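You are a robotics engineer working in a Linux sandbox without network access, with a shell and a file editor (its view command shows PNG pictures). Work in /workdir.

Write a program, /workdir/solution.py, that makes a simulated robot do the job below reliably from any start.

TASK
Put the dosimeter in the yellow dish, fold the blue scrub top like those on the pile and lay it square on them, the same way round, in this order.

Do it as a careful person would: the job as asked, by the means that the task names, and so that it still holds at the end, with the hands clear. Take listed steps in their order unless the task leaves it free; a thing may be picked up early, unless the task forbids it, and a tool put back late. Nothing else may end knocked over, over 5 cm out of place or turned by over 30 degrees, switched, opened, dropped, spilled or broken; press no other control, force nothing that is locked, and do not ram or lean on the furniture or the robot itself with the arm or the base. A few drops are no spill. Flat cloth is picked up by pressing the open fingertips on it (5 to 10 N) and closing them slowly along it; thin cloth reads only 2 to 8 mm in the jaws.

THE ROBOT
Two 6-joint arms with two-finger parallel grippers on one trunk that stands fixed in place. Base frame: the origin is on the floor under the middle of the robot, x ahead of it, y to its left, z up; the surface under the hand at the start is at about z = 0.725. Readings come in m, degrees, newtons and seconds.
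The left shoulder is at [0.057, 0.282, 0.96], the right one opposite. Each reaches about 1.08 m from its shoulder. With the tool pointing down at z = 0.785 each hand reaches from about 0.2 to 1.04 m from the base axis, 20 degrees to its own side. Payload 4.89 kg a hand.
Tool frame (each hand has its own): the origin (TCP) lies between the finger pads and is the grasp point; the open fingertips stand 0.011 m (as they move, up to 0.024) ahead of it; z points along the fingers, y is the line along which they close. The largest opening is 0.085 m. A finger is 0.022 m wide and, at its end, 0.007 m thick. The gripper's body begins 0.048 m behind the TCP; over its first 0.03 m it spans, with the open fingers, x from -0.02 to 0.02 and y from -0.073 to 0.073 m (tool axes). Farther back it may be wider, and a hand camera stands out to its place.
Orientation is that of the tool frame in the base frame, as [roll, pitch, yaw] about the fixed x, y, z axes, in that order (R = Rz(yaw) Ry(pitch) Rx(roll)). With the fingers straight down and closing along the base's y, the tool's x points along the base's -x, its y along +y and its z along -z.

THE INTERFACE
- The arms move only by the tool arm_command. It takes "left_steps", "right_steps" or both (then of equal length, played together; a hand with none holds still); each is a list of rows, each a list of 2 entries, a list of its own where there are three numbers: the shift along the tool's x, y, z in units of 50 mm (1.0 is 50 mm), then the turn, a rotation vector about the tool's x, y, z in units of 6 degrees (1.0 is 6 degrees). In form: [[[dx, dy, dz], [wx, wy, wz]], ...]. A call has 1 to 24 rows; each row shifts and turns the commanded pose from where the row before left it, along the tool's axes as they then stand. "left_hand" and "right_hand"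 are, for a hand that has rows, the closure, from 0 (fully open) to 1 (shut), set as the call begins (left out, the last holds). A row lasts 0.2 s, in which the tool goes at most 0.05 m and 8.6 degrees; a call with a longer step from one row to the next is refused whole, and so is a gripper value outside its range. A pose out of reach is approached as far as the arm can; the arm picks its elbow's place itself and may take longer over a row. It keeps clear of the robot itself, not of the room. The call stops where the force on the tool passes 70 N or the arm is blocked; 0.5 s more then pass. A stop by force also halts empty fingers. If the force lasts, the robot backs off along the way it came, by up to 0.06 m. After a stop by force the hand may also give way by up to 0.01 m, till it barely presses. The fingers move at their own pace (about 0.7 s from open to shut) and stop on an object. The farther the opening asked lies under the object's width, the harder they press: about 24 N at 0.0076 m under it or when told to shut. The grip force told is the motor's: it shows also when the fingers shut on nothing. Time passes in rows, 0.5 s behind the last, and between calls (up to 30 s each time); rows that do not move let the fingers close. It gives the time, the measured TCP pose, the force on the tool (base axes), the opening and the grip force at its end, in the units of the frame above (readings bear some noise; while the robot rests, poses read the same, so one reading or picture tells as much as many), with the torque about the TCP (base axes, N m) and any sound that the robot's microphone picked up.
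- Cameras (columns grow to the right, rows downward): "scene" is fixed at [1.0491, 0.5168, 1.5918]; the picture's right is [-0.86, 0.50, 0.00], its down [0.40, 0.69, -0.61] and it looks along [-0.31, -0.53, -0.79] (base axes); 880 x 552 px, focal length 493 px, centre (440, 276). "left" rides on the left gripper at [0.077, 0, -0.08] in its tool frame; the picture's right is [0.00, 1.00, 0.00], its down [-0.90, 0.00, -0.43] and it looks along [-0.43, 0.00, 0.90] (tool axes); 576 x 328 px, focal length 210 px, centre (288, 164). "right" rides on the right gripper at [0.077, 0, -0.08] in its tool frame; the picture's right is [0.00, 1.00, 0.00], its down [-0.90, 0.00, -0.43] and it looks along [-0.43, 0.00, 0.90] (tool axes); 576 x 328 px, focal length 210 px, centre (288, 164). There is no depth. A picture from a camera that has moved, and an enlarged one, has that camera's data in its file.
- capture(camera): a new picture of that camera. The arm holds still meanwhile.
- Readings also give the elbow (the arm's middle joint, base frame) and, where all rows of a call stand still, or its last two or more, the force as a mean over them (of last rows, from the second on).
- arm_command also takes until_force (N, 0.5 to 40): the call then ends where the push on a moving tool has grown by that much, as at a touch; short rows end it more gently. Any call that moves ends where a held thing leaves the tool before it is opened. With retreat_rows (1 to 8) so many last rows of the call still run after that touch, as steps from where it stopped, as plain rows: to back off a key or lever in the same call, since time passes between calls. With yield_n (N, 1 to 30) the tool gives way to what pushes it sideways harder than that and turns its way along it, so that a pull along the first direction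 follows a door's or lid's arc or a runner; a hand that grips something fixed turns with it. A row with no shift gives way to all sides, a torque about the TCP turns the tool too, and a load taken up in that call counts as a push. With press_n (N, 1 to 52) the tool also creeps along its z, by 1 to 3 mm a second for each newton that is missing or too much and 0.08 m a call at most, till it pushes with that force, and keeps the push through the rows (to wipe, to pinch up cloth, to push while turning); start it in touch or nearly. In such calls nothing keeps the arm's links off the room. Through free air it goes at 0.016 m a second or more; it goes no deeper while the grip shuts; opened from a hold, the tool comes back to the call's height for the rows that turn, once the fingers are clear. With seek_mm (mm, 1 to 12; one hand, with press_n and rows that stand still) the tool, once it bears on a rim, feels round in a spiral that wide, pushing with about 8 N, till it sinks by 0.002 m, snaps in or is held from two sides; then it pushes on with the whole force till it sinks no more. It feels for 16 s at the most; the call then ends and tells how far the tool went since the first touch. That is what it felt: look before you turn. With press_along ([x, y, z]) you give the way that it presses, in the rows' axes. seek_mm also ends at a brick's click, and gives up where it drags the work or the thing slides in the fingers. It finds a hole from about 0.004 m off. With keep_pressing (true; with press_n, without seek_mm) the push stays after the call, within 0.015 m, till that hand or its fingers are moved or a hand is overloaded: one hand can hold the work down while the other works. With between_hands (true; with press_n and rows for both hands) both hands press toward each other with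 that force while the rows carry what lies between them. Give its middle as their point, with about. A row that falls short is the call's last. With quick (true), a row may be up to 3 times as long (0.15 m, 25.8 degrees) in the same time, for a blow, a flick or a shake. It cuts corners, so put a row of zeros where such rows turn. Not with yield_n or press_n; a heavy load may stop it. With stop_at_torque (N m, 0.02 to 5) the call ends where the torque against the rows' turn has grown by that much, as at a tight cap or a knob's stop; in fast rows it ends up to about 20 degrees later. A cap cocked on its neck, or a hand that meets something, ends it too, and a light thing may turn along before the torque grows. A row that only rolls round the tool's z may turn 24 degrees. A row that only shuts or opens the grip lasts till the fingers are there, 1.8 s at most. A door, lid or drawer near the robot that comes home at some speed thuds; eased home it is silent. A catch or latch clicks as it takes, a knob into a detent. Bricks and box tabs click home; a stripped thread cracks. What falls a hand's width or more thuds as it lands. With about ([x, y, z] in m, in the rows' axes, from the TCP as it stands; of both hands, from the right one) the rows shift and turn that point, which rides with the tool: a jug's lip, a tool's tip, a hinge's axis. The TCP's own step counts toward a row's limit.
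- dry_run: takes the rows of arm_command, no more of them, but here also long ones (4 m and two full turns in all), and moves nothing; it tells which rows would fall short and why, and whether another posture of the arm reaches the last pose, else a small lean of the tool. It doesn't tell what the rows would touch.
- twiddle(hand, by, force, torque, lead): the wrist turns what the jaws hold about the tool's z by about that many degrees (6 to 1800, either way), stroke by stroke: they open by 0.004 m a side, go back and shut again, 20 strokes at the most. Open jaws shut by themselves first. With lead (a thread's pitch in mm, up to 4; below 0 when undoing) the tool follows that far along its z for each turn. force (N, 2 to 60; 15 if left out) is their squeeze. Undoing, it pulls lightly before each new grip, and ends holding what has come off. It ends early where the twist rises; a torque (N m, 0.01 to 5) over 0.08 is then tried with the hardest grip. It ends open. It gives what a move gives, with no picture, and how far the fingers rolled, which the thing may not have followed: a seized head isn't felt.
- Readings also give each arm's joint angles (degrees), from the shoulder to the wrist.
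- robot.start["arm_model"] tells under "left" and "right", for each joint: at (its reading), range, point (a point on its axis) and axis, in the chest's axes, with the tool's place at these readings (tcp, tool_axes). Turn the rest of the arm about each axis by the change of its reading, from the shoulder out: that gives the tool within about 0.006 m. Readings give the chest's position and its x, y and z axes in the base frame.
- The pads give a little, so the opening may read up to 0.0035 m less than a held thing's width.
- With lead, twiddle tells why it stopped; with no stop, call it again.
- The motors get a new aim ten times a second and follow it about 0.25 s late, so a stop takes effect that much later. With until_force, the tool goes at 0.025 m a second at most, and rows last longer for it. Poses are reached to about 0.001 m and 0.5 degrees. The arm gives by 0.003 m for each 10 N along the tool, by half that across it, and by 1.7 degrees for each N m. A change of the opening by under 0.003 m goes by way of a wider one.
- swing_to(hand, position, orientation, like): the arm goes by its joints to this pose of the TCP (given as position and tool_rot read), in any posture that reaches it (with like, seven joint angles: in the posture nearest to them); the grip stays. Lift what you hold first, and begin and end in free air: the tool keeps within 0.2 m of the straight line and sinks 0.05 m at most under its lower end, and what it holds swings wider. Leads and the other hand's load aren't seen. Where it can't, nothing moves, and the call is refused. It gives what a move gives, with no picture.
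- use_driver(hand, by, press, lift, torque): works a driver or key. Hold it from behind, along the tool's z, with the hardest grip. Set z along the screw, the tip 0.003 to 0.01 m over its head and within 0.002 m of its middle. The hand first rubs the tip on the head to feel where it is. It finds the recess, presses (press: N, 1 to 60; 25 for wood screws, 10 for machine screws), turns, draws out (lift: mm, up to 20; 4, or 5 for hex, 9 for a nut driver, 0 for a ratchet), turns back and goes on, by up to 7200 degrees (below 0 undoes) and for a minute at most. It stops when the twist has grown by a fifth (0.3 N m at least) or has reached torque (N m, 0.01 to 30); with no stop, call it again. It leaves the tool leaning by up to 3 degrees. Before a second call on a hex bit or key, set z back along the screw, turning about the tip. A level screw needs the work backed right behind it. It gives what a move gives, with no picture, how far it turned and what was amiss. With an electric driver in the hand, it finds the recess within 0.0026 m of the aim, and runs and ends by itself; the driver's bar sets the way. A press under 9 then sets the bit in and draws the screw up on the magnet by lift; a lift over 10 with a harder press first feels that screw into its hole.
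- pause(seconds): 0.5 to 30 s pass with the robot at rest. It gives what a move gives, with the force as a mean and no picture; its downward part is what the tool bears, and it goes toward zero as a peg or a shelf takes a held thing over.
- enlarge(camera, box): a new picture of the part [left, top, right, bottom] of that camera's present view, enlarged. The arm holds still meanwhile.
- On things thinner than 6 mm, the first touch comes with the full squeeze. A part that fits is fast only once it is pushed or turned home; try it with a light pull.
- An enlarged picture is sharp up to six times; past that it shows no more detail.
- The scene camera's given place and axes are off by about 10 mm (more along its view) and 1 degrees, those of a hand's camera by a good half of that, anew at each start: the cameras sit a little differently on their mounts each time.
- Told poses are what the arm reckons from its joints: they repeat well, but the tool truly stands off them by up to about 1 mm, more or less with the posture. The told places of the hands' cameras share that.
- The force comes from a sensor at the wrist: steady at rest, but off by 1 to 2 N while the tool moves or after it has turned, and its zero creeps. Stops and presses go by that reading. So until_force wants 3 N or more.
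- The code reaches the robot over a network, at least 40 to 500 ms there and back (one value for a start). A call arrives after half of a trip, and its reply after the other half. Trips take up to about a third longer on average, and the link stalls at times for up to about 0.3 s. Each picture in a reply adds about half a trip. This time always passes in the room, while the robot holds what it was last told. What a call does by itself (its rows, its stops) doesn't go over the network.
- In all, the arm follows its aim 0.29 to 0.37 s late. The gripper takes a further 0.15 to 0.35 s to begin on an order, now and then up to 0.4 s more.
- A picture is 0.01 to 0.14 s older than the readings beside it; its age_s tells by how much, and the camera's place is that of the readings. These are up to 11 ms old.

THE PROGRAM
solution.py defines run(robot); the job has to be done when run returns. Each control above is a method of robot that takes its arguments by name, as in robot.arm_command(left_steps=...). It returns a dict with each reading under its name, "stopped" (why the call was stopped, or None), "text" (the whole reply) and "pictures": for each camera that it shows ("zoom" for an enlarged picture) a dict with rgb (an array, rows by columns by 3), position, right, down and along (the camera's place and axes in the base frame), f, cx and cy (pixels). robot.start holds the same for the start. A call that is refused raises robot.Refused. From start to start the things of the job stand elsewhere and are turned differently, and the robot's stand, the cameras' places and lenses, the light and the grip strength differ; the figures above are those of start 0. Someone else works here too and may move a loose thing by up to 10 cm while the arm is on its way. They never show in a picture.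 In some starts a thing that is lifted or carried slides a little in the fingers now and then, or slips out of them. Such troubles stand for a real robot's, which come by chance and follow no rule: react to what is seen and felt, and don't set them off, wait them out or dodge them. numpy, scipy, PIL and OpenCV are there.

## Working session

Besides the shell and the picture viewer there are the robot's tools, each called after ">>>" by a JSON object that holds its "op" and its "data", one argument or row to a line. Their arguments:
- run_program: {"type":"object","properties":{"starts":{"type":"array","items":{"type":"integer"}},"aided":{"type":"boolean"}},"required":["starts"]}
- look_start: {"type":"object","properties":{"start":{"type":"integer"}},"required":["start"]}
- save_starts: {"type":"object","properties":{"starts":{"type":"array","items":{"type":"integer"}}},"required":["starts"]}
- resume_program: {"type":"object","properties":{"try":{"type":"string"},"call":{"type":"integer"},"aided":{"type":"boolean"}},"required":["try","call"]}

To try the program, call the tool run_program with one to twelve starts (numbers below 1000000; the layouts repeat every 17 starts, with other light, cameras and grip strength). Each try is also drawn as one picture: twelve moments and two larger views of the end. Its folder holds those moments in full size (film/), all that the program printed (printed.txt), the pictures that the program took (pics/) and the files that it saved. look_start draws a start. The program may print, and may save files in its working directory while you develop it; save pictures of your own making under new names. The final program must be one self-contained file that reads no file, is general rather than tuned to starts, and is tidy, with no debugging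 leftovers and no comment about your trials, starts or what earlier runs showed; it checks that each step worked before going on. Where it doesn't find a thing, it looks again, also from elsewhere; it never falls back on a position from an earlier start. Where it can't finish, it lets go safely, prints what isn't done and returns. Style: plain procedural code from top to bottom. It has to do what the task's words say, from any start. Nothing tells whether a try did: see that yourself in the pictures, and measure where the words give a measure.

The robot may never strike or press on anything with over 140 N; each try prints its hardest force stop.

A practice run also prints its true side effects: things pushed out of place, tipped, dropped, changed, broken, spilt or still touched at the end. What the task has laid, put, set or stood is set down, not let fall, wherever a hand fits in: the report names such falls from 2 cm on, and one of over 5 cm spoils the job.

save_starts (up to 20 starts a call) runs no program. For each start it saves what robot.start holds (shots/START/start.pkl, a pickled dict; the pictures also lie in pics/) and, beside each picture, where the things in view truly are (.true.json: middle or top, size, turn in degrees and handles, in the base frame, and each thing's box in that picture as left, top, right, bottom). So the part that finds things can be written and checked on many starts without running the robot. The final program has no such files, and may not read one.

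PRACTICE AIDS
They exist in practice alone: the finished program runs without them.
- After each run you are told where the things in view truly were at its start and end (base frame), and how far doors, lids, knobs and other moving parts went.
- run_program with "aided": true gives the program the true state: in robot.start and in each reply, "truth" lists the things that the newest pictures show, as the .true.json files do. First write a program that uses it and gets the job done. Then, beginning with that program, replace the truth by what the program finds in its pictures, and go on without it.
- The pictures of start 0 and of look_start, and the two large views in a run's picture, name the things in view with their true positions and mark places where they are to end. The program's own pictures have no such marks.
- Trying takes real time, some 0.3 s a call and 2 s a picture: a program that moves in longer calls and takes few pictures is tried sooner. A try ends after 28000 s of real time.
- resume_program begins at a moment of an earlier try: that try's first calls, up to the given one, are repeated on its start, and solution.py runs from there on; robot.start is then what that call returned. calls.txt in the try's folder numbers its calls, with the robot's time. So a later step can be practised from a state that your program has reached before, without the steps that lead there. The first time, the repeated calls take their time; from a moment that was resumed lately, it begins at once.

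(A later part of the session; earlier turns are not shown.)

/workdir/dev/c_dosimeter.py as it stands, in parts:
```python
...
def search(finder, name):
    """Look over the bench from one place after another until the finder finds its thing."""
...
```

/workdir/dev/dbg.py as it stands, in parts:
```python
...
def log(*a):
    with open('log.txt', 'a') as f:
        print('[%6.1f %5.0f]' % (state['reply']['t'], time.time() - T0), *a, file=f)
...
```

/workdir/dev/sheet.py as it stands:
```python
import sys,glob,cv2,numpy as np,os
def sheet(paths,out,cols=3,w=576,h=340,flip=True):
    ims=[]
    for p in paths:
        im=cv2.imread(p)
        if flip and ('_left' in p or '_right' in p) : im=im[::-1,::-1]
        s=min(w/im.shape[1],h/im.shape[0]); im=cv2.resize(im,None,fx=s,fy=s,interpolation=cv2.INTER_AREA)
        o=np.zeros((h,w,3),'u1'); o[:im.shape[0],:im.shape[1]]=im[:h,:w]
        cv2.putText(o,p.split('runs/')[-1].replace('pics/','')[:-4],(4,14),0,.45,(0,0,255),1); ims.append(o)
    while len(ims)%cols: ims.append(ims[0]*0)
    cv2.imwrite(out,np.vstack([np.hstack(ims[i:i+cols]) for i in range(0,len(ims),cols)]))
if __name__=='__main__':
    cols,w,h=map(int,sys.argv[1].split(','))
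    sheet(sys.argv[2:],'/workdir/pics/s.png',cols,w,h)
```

View /workdir/pics/s.png

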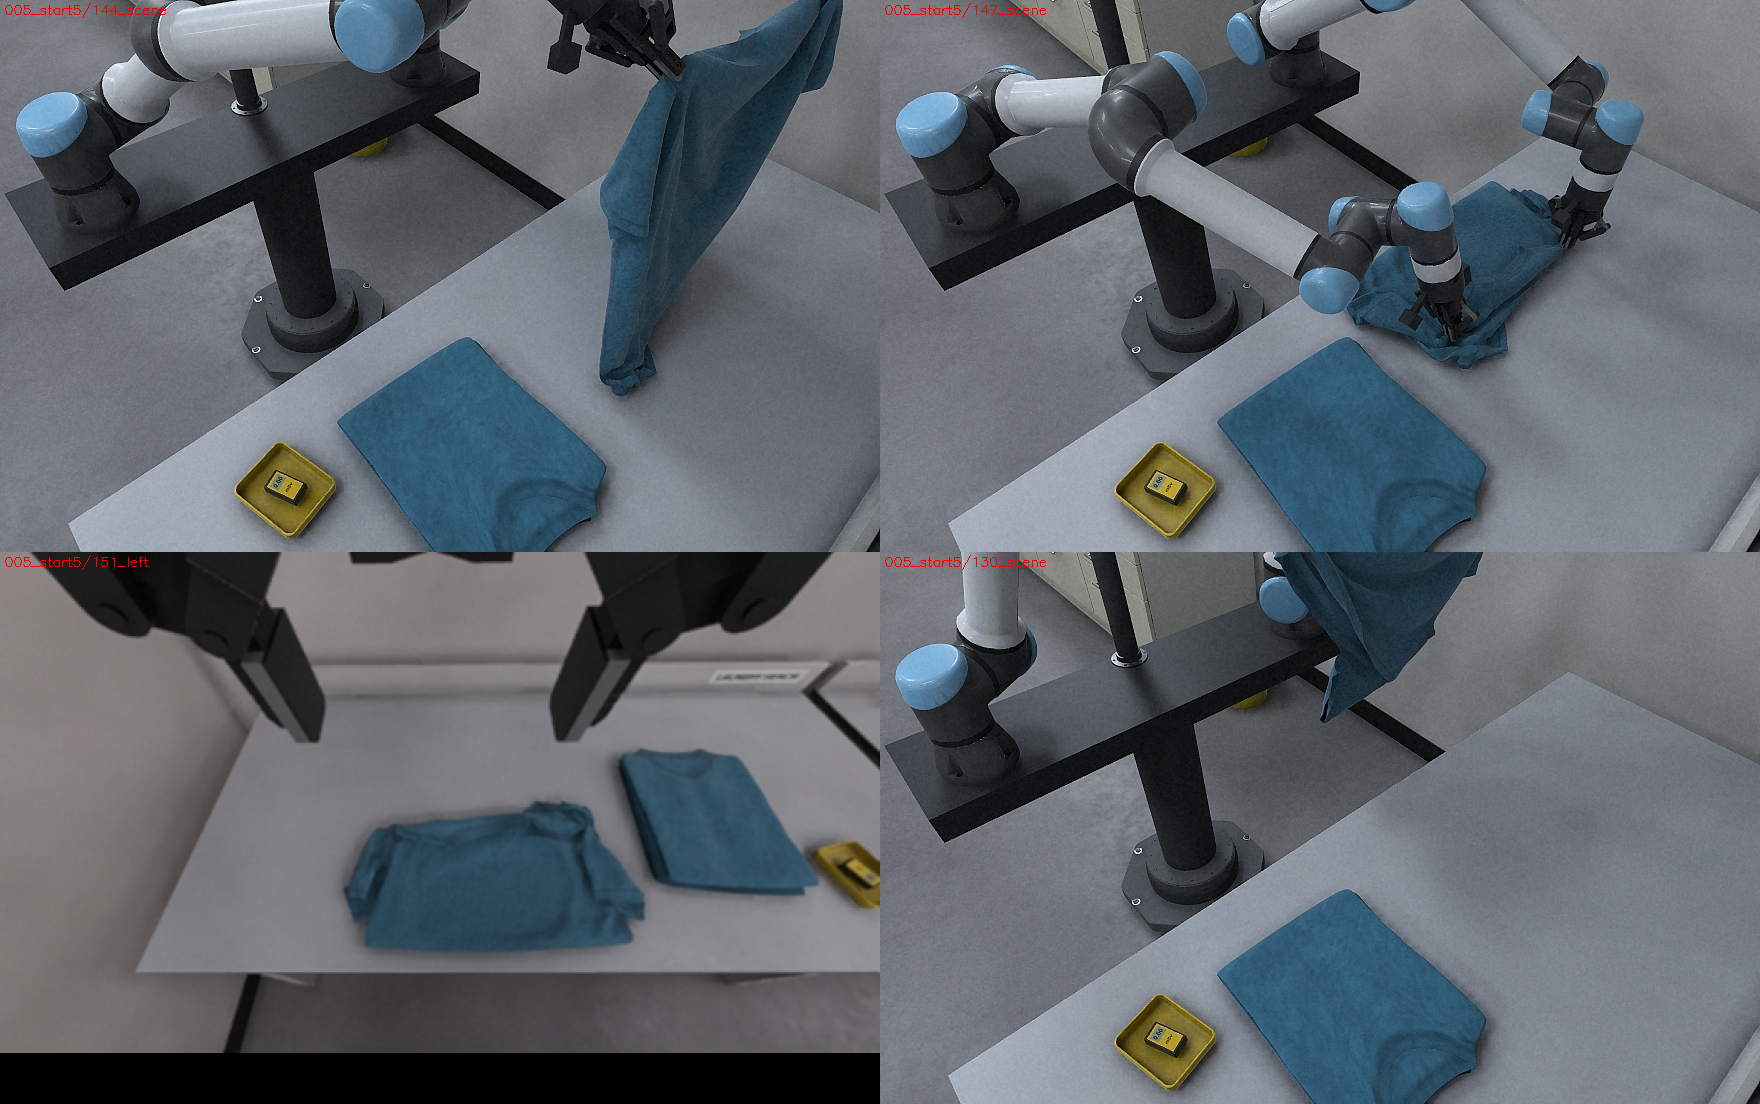

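```bash
cd /workdir; python3 - <<'E'
import re,numpy as np,glob,cv2
for d in sorted(glob.glob('runs/00[45]_start*')):
    M=[]
    for l in open(d+'/log.txt'):
        m=re.search(r'pic\d+ \w+ (\(\[\[.*\))',l)
        if m:
            c,n,o,z=eval(m[1]); P=np.array(c+[n]); D=np.linalg.norm(P[:,None]-P,axis=2); M.append([D[0,1],D[0,4],D[1,4],D[2,4],D[3,4],D[2,3],D[0,2],D[1,3],D[0,3],D[1,2]])
    if M: print(d,np.max(M,0).round(3))
ims=[]
for f,box in (('005_start5/pics/144_scene',(570,320,690,410)),('005_start5/pics/147_scene',(500,260,660,380))):
    im=cv2.imread('runs/'+f+'.png')[box[1]:box[3],box[0]:box[2]]; ims.append(cv2.resize(im,(560,420),interpolation=cv2.INTER_CUBIC))
for f,box in (('004_start1/pics/028_left',(320,150,400,210)),):
    im=cv2.imread('runs/'+f+'.png')[box[1]:box[3],box[0]:box[2]]; ims.append(cv2.resize(im,(560,420),interpolation=cv2.INTER_CUBIC))
cv2.imwrite('pics/k.png',np.clip(np.hstack(ims)*1.6,0,255).astype('u1'))
E
python3 dev/sheet.py 4,440,276 $(ls runs/005_start8/pics/*scene.png | tail -12)  $(ls runs/005_start3/pics/*scene.png | tail -4); grep -h press_n runs/005_start{3,5,8}/log.txt | cut -c1-200
```

```text
runs/004_start0 [0.228 0.252 0.308 0.374 0.325 0.652 0.218 0.521 0.479 0.202]
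runs/004_start1 [0.375 0.653 0.586 0.346 0.267 0.543 0.677 0.6   0.489 0.431]
runs/004_start12 [0.436 0.621 0.361 0.198 0.38  0.557 0.7   0.128 0.471 0.523]
runs/004_start13 [0.416 0.369 0.383 0.343 0.291 0.546 0.674 0.621 0.398 0.483]
runs/004_start3 [0.42  0.614 0.295 0.259 0.258 0.451 0.695 0.107 0.487 0.528]
runs/004_start4 [0.368 0.625 0.295 0.147 0.24  0.221 0.689 0.171 0.483 0.34 ]
runs/005_start3 [0.447 0.411 0.191 0.358 0.374 0.621 0.65  0.405 0.126 0.539]
runs/005_start5 [0.433 0.522 0.584 0.378 0.353 0.683 0.664 0.755 0.535 0.514]
runs/005_start8 [0.39  0.682 0.473 0.348 0.384 0.573 0.733 0.369 0.564 0.532]
[  84.1   142] call70 3r 3.2s l [0.727, 0.302, 0.755, 1, 0, 78] F[6.5, 6.1, 8.2] g0.0072 {'press_n': 7} 
[ 112.4   380] call82 3r 4.1s l [0.916, 0.552, 0.754, 0, 0, -52] F[-3.7, -5.6, 6.5] g0.0040 r [0.689, 0.005, 0.755, 0, 0, 5] F[-2.1, 2.4, 6.9] g0.0032 {'press_n': 7} 
[  76.8   172] call70 3r 6.1s l [0.798, 0.373, 0.754, 1, 0, -60] F[4.1, -0.1, 7.8] g0.0036 {'press_n': 7} 
[ 108.0   421] call82 3r 6.1s l [0.932, 0.651, 0.754, 0, 0, -1] F[0.0, -0.7, 7.9] g0.0043 r [0.756, 0.085, 0.751, 0, 0, 7] F[1.0, 0.3, 6.3] g0.0041 {'press_n': 7} 
[ 136.2   623] call94 3r 6.1s l [0.996, 0.031, 0.753, 29, -9, -17] F[1.6, 1.0, 8.6] g0.0043 {'press_n': 7} 
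[ 163.2   824] call106 3r 3.1s l [0.948, 0.633, 0.755, 0, 0, -5] F[0.8, -1.4, 7.6] g0.0048 r [0.837, 0.008, 0.753, 0, 1, 19] F[0.3, 1.2, 6.6] g0.0024 {'press_n': 7} 
[ 190.9  1051] call118 3r 6.1s l [0.932, 0.607, 0.752, 0, 0, 45] F[-1.9, 0.6, 6.9] g0.0043 r [0.674, 0.347, 0.752, 13, 13, 45] F[-1.0, -0.9, 7.6] g0.0048 {'press_n': 7} 
[ 218.4  1327] call130 3r 2.9s l [0.744, 0.017, 0.754, 0, 0, -5] F[0.1, 2.1, 8.1] g0.0048 {'press_n': 7} 
[  74.6   132] call73 3r 2.6s l [0.788, 0.509, 0.754, 0, 0, -75] F[4.2, 1.1, 8.2] g0.0072 {'press_n': 7} 
[ 103.5   369] call85 3r 3.0s l [0.909, 0.716, 0.755, 0, 0, -39] F[0.6, 0.6, 7.3] g0.0049 r [0.67, 0.204, 0.754, 0, 0, -67] F[0.2, -0.2, 6.3] g0.0067 {'press_n': 7} 
[ 133.8   660] call97 3r 6.1s l [0.957, 0.629, 0.758, 3, 5, 64] F[-1.7, -2.0, 6.8] g0.0061 r [0.744, 0.198, 0.752, 3, 5, 63] F[2.4, 1.1, 7.1] g0.0049 {'press_n': 7} 
[ 158.8   876] call109 3r 3.4s l [0.634, 0.147, 0.753, 0, 0, -48] F[3.0, 1.6, 7.0] g0.0049 {'press_n': 7} 
[ 189.3  1105] call121 3r 6.1s l [0.902, 0.709, 0.752, 0, 0, -18] F[-0.9, -1.9, 7.4] g0.0035 r [0.622, 0.159, 0.753, 0, 0, -5] F[0.6, 1.8, 6.8] g0.0032 {'press_n': 7} 
[ 215.2  1276] call133 3r 2.9s l [0.896, 0.034, 0.753, 6, 0, -5] F[-0.4, 1.8, 7.1] g0.0049 {'press_n': 7} 
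```

View /workdir/pics/k.png

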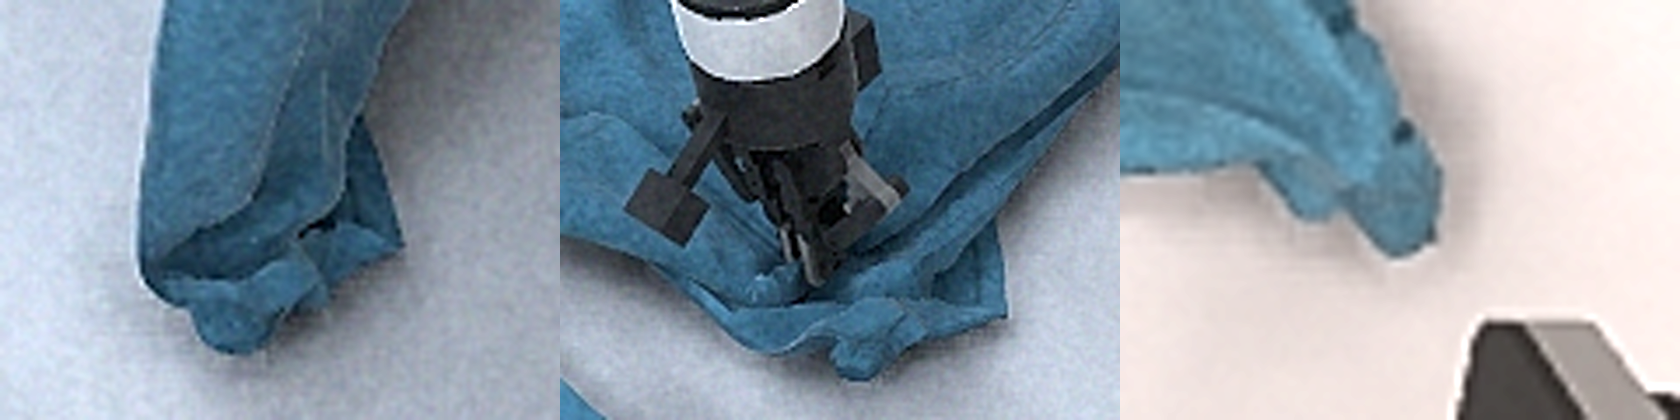

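View /workdir/pics/s.png

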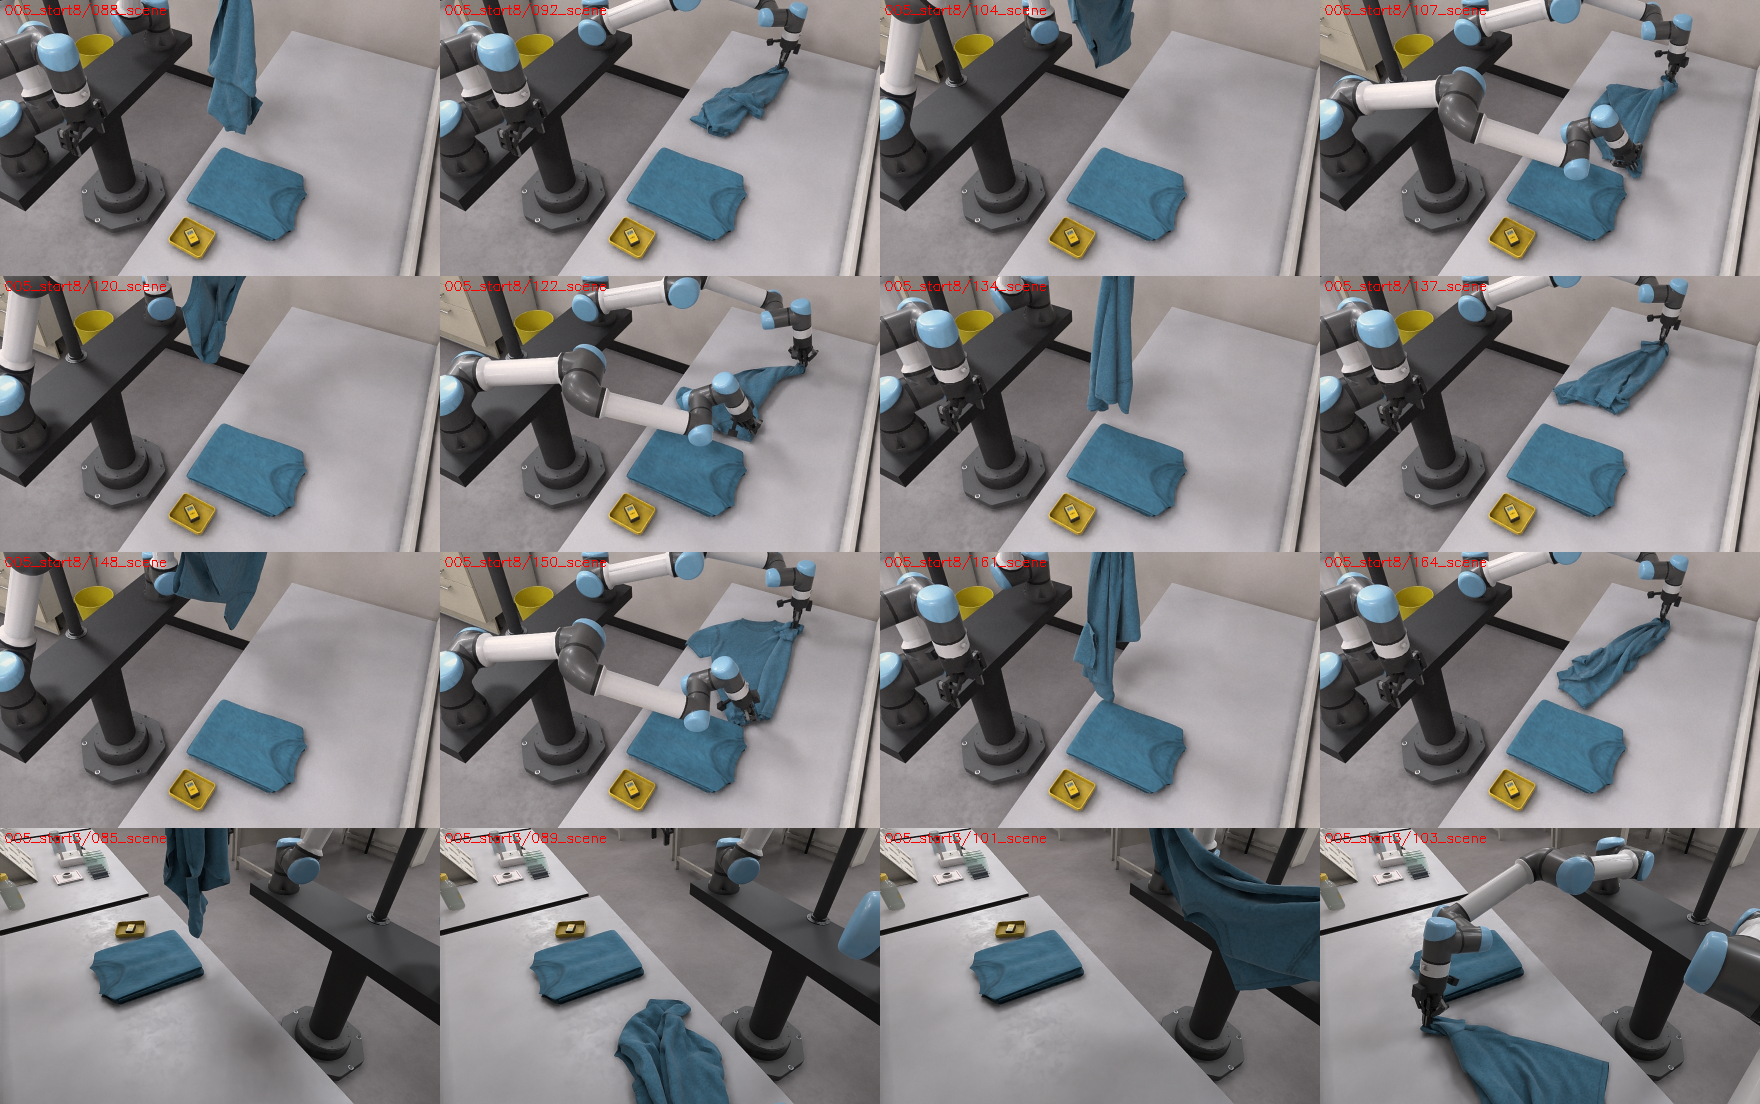

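```bash
cd /workdir; ls; ls dev runs; wc -l dev/*.py; cat dev/a_base.py
```

```text
__pycache__
dev
pics
runs
shots
solution.py
start0
dev:
a_base.py
b_see.py
build.sh
c_dosimeter.py
d_cloth.py
dbg.py
e1.py
e2.py
e3.py
e5.py
layouts.json
lib.py
lib0.py
mock.py
mock2.py
sheet.py
tops.py
vis.py

runs:
002_start4
003_start0
003_start1
003_start11
003_start12
003_start13
003_start14
003_start16
003_start2
003_start3
003_start5
003_start7
003_start9
004_start0
004_start1
004_start12
004_start13
004_start3
004_start4
005_start0
005_start1
005_start12
005_start3
005_start5
005_start8
  325 dev/a_base.py
  188 dev/b_see.py
  118 dev/c_dosimeter.py
  214 dev/d_cloth.py
   53 dev/dbg.py
   17 dev/e1.py
   15 dev/e2.py
   68 dev/e3.py
   54 dev/e5.py
   20 dev/lib.py
   71 dev/lib0.py
   38 dev/mock.py
   33 dev/mock2.py
   14 dev/sheet.py
   20 dev/tops.py
   27 dev/vis.py
 1275 total
"""Put the dosimeter in the dish, then spread, fold and pile the scrub top.

A hand's pose is six numbers: the TCP's x, y, z, the lean of the fingers away from straight
down (degrees toward +x and toward +y) and the yaw (degrees; 0 closes along y, camera behind).
"""
import itertools

import cv2
import numpy as np
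from scipy import ndimage
from scipy.optimize import least_squares
from scipy.spatial import cKDTree
from scipy.spatial.transform import Rotation

TABLE = 0.725
HANDS = ("left", "right")
SIDE = {"left": 1, "right": -1}
OTHER = {"left": "right", "right": "left"}
FOOT = {"left": np.array([0.06, 0.42]), "right": np.array([0.06, -0.42])}
SHOULDER_Z, UPPER_ARM, FOREARM, WRIST_OFFSET, WRIST_LINK, TOOL_LENGTH = 0.96, 0.425, 0.392, 0.134, 0.1, 0.242
FULL_OPENING, FINGERTIP, FINGER_WIDTH = 0.085, 0.022, 0.022
CAMERA = np.array([0.077, 0, -0.08])
BRISK = 0.42
DOSIMETER_SIZE, DOSIMETER_HEIGHT, DISH_HEIGHT, DISH_FLOOR = (0.032, 0.056), 0.017, 0.022, 0.004

state = {}


class Trouble(Exception):
    """A step has not worked."""


class OutOfReach(Trouble):
    """The arms cannot take up the poses that a step needs."""


# ---------------------------------------------------------------- geometry

def unit(degrees):
    return np.array([np.cos(np.radians(degrees)), np.sin(np.radians(degrees))])


def heading(vector):
    return float(np.degrees(np.arctan2(vector[1], vector[0])))


def wrap(degrees, period=360.0):
    return (degrees + period / 2) % period - period / 2


def length(vector):
    return float(np.linalg.norm(vector))


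def make_pose(xy, z, yaw=0.0, lean=(0.0, 0.0)):
    return np.array([xy[0], xy[1], z, lean[0], lean[1], yaw], float)


def tool_axes(pose):
    lean, yaw = (cv2.Rodrigues(np.radians(turn))[0] for turn in ([pose[4], -pose[3], 0.0], [0.0, 0.0, pose[5]]))
    return lean @ yaw * [-1, 1, -1]


def tip_pose(point, yaw, lean):
    """The pose that has the fingertips at this point, with their lowest corner at its height."""
    pose = make_pose(point, point[2], yaw, lean)
    axes = tool_axes(pose)
    pose[:3] += [0, 0, FINGER_WIDTH / 2 * abs(axes[2, 0])] - FINGERTIP * axes[:, 2]
    return pose


def tip_of(pose):
    return pose[:3] + FINGERTIP * tool_axes(pose)[:, 2]


def bearing(hand, xy):
    return heading(np.asarray(xy[:2]) - FOOT[hand])


def arm_posture(hand, pose):
    """Spare reach, wrist bend and roll at this pose, and the places of the arm's joints from the TCP back."""
    mirror = np.array([1, SIDE[hand], 1])
    axes = tool_axes(pose)
    x, z = axes[:, 0] * mirror, axes[:, 2] * mirror
    shoulder = np.append(FOOT["left"], SHOULDER_Z)
    wrist = pose[:3] * mirror - TOOL_LENGTH * z - shoulder
    pan = np.arctan2(wrist[1], wrist[0]) + np.arcsin(WRIST_OFFSET / max(length(wrist[:2]), WRIST_OFFSET))
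    out, across = np.array([np.cos(pan), np.sin(pan), 0]), np.array([-np.sin(pan), np.cos(pan), 0])
    pitch = np.arctan2(z @ out, -z[2])
    link = out * np.cos(pitch) + [0, 0, np.sin(pitch)]
    forearm_end = wrist - WRIST_LINK * link + WRIST_OFFSET * across
    stretch = length(forearm_end)
    rise = np.arctan2(forearm_end[2], forearm_end @ out) + np.arccos(
        np.clip((UPPER_ARM ** 2 + stretch ** 2 - FOREARM ** 2) / (2 * UPPER_ARM * stretch), -1, 1))
    elbow = UPPER_ARM * (out * np.cos(rise) + [0, 0, np.sin(rise)])
    roll = np.degrees(np.arctan2(x @ np.cross(z, link), -x @ link))
    expected = SIDE[hand] * pose[5] - np.degrees(pan)
    joints = np.array([wrist + TOOL_LENGTH * z, wrist, wrist - WRIST_LINK * link, forearm_end, elbow])
    return {"spare": UPPER_ARM + FOREARM - stretch, "bend": np.degrees(np.arcsin(z @ across)),
            "roll": expected + wrap(roll - expected), "joints": (joints + shoulder) * mirror,
            "camera": pose[:3] + axes @ CAMERA}


def reachable(hand, pose, spare=0.012):
    posture = arm_posture(hand, pose)
    return (spare < posture["spare"] < 0.6 and abs(posture["bend"]) < 66 and abs(posture["roll"]) < 168
            and posture["joints"][3, 2] > TABLE + 0.125 and posture["camera"][2] > min(pose[2] + 0.028, TABLE + 0.2))


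def clearance(postures):
    """How far the two arms stay from each other, each taken as a chain of balls."""
    balls = [np.vstack([posture["camera"], resampled(posture["joints"], 0.04)[2:]]) for posture in postures]
    radii = [np.append(0.03, np.full(len(chain) - 1, 0.055)) for chain in balls]
    return (np.linalg.norm(balls[0][:, None] - balls[1], axis=2) - radii[0][:, None] - radii[1]).min()


def best_poses(choices):
    """For each hand one of its (cost, place, yaw, lean) choices: the cheapest in reach that keep the arms apart."""
    within = {hand: [] for hand in choices}
    for hand, found in within.items():
        for cost, point, yaw, lean in sorted(choices[hand], key=lambda choice: choice[0]):
            pose = tip_pose(point, yaw, lean)
            if reachable(hand, pose):
                found.append((cost, pose, arm_posture(hand, pose)))
            if len(found) == 30:
                break
        if not found:
            raise OutOfReach(f"the {hand} hand cannot reach {np.round(point, 2)}")
    for picks in sorted(itertools.product(*within.values()), key=lambda picks: sum(pick[0] for pick in picks)):
        if len(picks) == 1 or clearance([pick[2] for pick in picks]) > 0.025:
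            return {hand: pick[1] for hand, pick in zip(within, picks)}
    raise OutOfReach("the arms would be in each other's way")


def grip_choices(xy, z, closing, turns=(0,), turn_to_come=0.0):
    """Ways to set both fingertips down at a place, closing along this direction or one turned from it."""
    yaws = [(yaw + turn, turn) for yaw in wrap(closing - 90, 180) + np.array([-180, 0, 180]) for turn in turns]
    return [(abs(lean) + abs(turn) + (abs(yaw) + abs(yaw + turn_to_come)) / 12, np.append(xy, z), yaw, lean * unit(yaw))
            for yaw, turn in yaws for lean in range(-36, 37, 6)]


def carry_choices(hand, point, yaw):
    """Ways to have the fingertips at a point in the air with about this yaw."""
    outward = bearing(hand, point)
    return [(lean + abs(aside) / 4 + abs(turn), point, yaw + turn, lean * unit(outward + aside))
            for lean in range(0, 121, 6) for aside in (0, -40, 40) for turn in (0, -30, 30, -60, 60)
            if lean or not aside]


# ---------------------------------------------------------------- motion

def reading(hand, name):
    return state["reply"][f"{hand}_{name}"]


def pose_of(hand):
    axes = Rotation.from_euler("xyz", reading(hand, "tool_rot"), degrees=True).as_matrix()
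    lean = np.degrees(np.arccos(np.clip(-axes[2, 2], -1, 1))) * unit(heading(axes[:, 2]))
    pose = np.concatenate([reading(hand, "position"), lean, [0.0]])
    twist = tool_axes(pose).T @ axes
    joints = reading(hand, "joint angles")
    expected = SIDE[hand] * (joints[-1] - joints[0])
    pose[5] = expected + wrap(-heading(twist[:, 0]) - expected)
    return pose


def shifted(pose, dx=0.0, dy=0.0, dz=0.0):
    return pose + [dx, dy, dz, 0, 0, 0]


def above(hand, pose, height):
    """A pose over this one, and a little nearer to the arm so that it is in reach as well."""
    return shifted(pose, *(-1.8 * height ** 2 * unit(bearing(hand, pose))), height)


def command(rows, opening=None, **options):
    arguments = {f"{hand}_steps": steps for hand, steps in rows.items()}
    for hand, width in (opening or {}).items():
        arguments[f"{hand}_hand"] = float(np.clip(1 - width / FULL_OPENING, 0, 1))
    state["reply"] = state["robot"].arm_command(**arguments, **options)
    return state["reply"]["stopped"]


def move(ways, speed=0.24, opening=None, **options):
    """Take each named hand through its pose or list of poses; gives why it stopped short, if it did."""
    ways = {hand: np.vstack([pose_of(hand), way]) for hand, way in ways.items()}
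    quick = speed > 0.245
    most_shift, most_turn = speed * 0.2, 16.0 if quick else 8.0
    samples = {hand: [way[0]] for hand, way in ways.items()}
    for leg in range(max(len(way) for way in ways.values()) - 1):
        legs = {hand: way[min(leg + 1, len(way) - 1)] - samples[hand][-1] for hand, way in ways.items()}
        count = int(np.ceil(max(max(length(d[:3]) / most_shift, (length(d[3:5]) + abs(d[5])) / most_turn, 1)
                                for d in legs.values())))
        for hand, difference in legs.items():
            begin = samples[hand][-1]
            samples[hand] += [begin + difference * (k + 1) / count for k in range(count)]
    rows = {hand: [] for hand in ways}
    for hand, poses in samples.items():
        frames = [tool_axes(pose) for pose in poses]
        for k in range(len(poses) - 1):
            shift = frames[k].T @ (poses[k + 1][:3] - poses[k][:3])
            turn = Rotation.from_matrix(frames[k].T @ frames[k + 1]).as_rotvec(degrees=True)
            rows[hand].append([(shift / 0.05).tolist(), (turn / 6).tolist()])
    if quick:
        options["quick"] = True
    for first in range(0, max(len(steps) for steps in rows.values()), 24):
        stopped = command({hand: steps[first:first + 24] for hand, steps in rows.items()},
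                          opening if first == 0 else None, **options)
        if stopped:
            return stopped
    return None


def set_fingers(opening, rows=1, **options):
    return command({hand: [[[0, 0, 0], [0, 0, 0]]] * rows for hand in opening}, opening, **options)


def rest_pose(hand):
    return make_pose([0.42, 0.42 * SIDE[hand]], TABLE + 0.36)


# ---------------------------------------------------------------- pictures

def corrected(picture, mount):
    """The picture with its camera's place and axes put right by the mount's error (m, radians)."""
    axes = np.column_stack([picture["right"], picture["down"], picture["along"]])
    return {"rgb": picture["rgb"], "f": picture["f"], "middle": np.array([picture["cx"], picture["cy"]]) - 0.5,
            "position": picture["position"] + axes @ mount[:3],
            "axes": axes @ Rotation.from_rotvec(mount[3:]).as_matrix()}


def raw_picture(camera):
    return state["robot"].capture(camera=camera)["pictures"][camera]


def raw_close_up(camera, view, point, radius):
    """An enlarged picture of what lies within the radius round a point of the camera's present view."""
    size = np.array(view["rgb"].shape[1::-1])
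    half = np.clip(view["f"] * radius / length(point - view["position"]), 28, size[1] / 2) * size / size[1]
    middle = np.clip(to_pixels(view, point), half, size - half)
    box = np.round(np.concatenate([middle - half, middle + half])).astype(int).tolist()
    return state["robot"].enlarge(camera=camera, box=box)["pictures"]["zoom"]


def look(camera):
    return corrected(raw_picture(camera), state["mount"][camera])


def look_closer(camera, view, point, radius):
    return corrected(raw_close_up(camera, view, point, radius), state["mount"][camera])


def to_pixels(view, points):
    local = (np.asarray(points) - view["position"]) @ view["axes"]
    return view["middle"] + view["f"] * local[..., :2] / np.maximum(local[..., 2:], 1e-3)


def rays(view, pixels):
    flat = (np.asarray(pixels, float) - view["middle"]) / view["f"]
    return np.concatenate([flat, np.ones_like(flat[..., :1])], -1) @ view["axes"].T


def to_level(view, pixels, z):
    """Where the pixels' lines of sight meet the level plane at height z."""
    ray = rays(view, pixels)
    return view["position"][:2] + ray[..., :2] * (z - view["position"][2]) / np.minimum(ray[..., 2:], -1e-3)


def viewing_pose(hand, target, distance, yaw=0.0, lean=(0.0, 0.0), spot=(0.0, -0.1)):
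    """A pose from which the target shows at this spot of the picture (right, down; in focal lengths)."""
    sight = np.array([-0.43, 0, 0.90]) + spot[0] * np.array([0, 1, 0]) + spot[1] * np.array([-0.90, 0, -0.43])
    offset = CAMERA + distance * sight / length(sight)
    for extra in range(0, 90, 4):
        pose = make_pose([0, 0], 0, yaw, np.asarray(lean) + extra * unit(bearing(hand, target)))
        pose[:3] = target - tool_axes(pose) @ offset
        if reachable(hand, pose, 0.015):
            return pose
    raise Trouble(f"the {hand} hand cannot look at {np.round(target, 2)}")


def yellow_mask(rgb):
    red, green, blue = cv2.GaussianBlur(rgb, (0, 0), 0.6).astype(float).transpose(2, 0, 1)
    return np.minimum(red, green) - blue > 0.3 * red + 12


def yellow_patches(view, z):
    """The yellow patches of a picture as level rectangles at height z."""
    mask = yellow_mask(view["rgb"])
    labels, count = ndimage.label(ndimage.binary_dilation(mask, iterations=3))
    patches = []
    for label in range(1, count + 1):
        pixels = np.argwhere(mask & (labels == label))[:, ::-1]
        if len(pixels) < 25:
            continue
        centre, size, angle = cv2.minAreaRect((to_level(view, pixels, z) * 1000).astype(np.float32))
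        patches.append({"centre": np.array(centre) / 1000, "size": np.sort(size) / 1000,
                        "along": angle if size[0] > size[1] else angle + 90})
    return patches


def find_yellow(view, z, size, slack):
    """The patch on the bench that is nearest to this size, or None."""
    misfit = lambda patch: np.abs(patch["size"] / size - 1).max()
    patches = [patch for patch in yellow_patches(view, z) if misfit(patch) < slack
               and 0.5 < patch["centre"][0] < 1.15 and abs(patch["centre"][1]) < 0.98]
    return min(patches, key=misfit, default=None)


def find_dosimeter(view, slack=0.25):
    return find_yellow(view, TABLE + DOSIMETER_HEIGHT, [0.028, 0.049], slack)


def find_dish(view, slack=0.15):
    return find_yellow(view, TABLE + DISH_HEIGHT, [0.1, 0.12], slack)



def holds_dosimeter(view, dish):
    """Whether the dosimeter's black case shows in the dish and keeps clear of its rim."""
    steps = np.linspace(-0.5, 0.5, 101)
    shares = np.stack(np.meshgrid(steps, steps), -1)
    points = place({"origin": dish["centre"], "heading": dish["along"]}, shares * dish["size"])
    red = sample(view, view["rgb"][..., 0], points, TABLE + DISH_HEIGHT)
    dark = (red < 0.45 * np.median(red)) & (np.abs(shares).max(2) < 0.45)
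    return dark.mean() > 0.015 and np.abs(shares[dark].mean(0)).max() < 0.3
```

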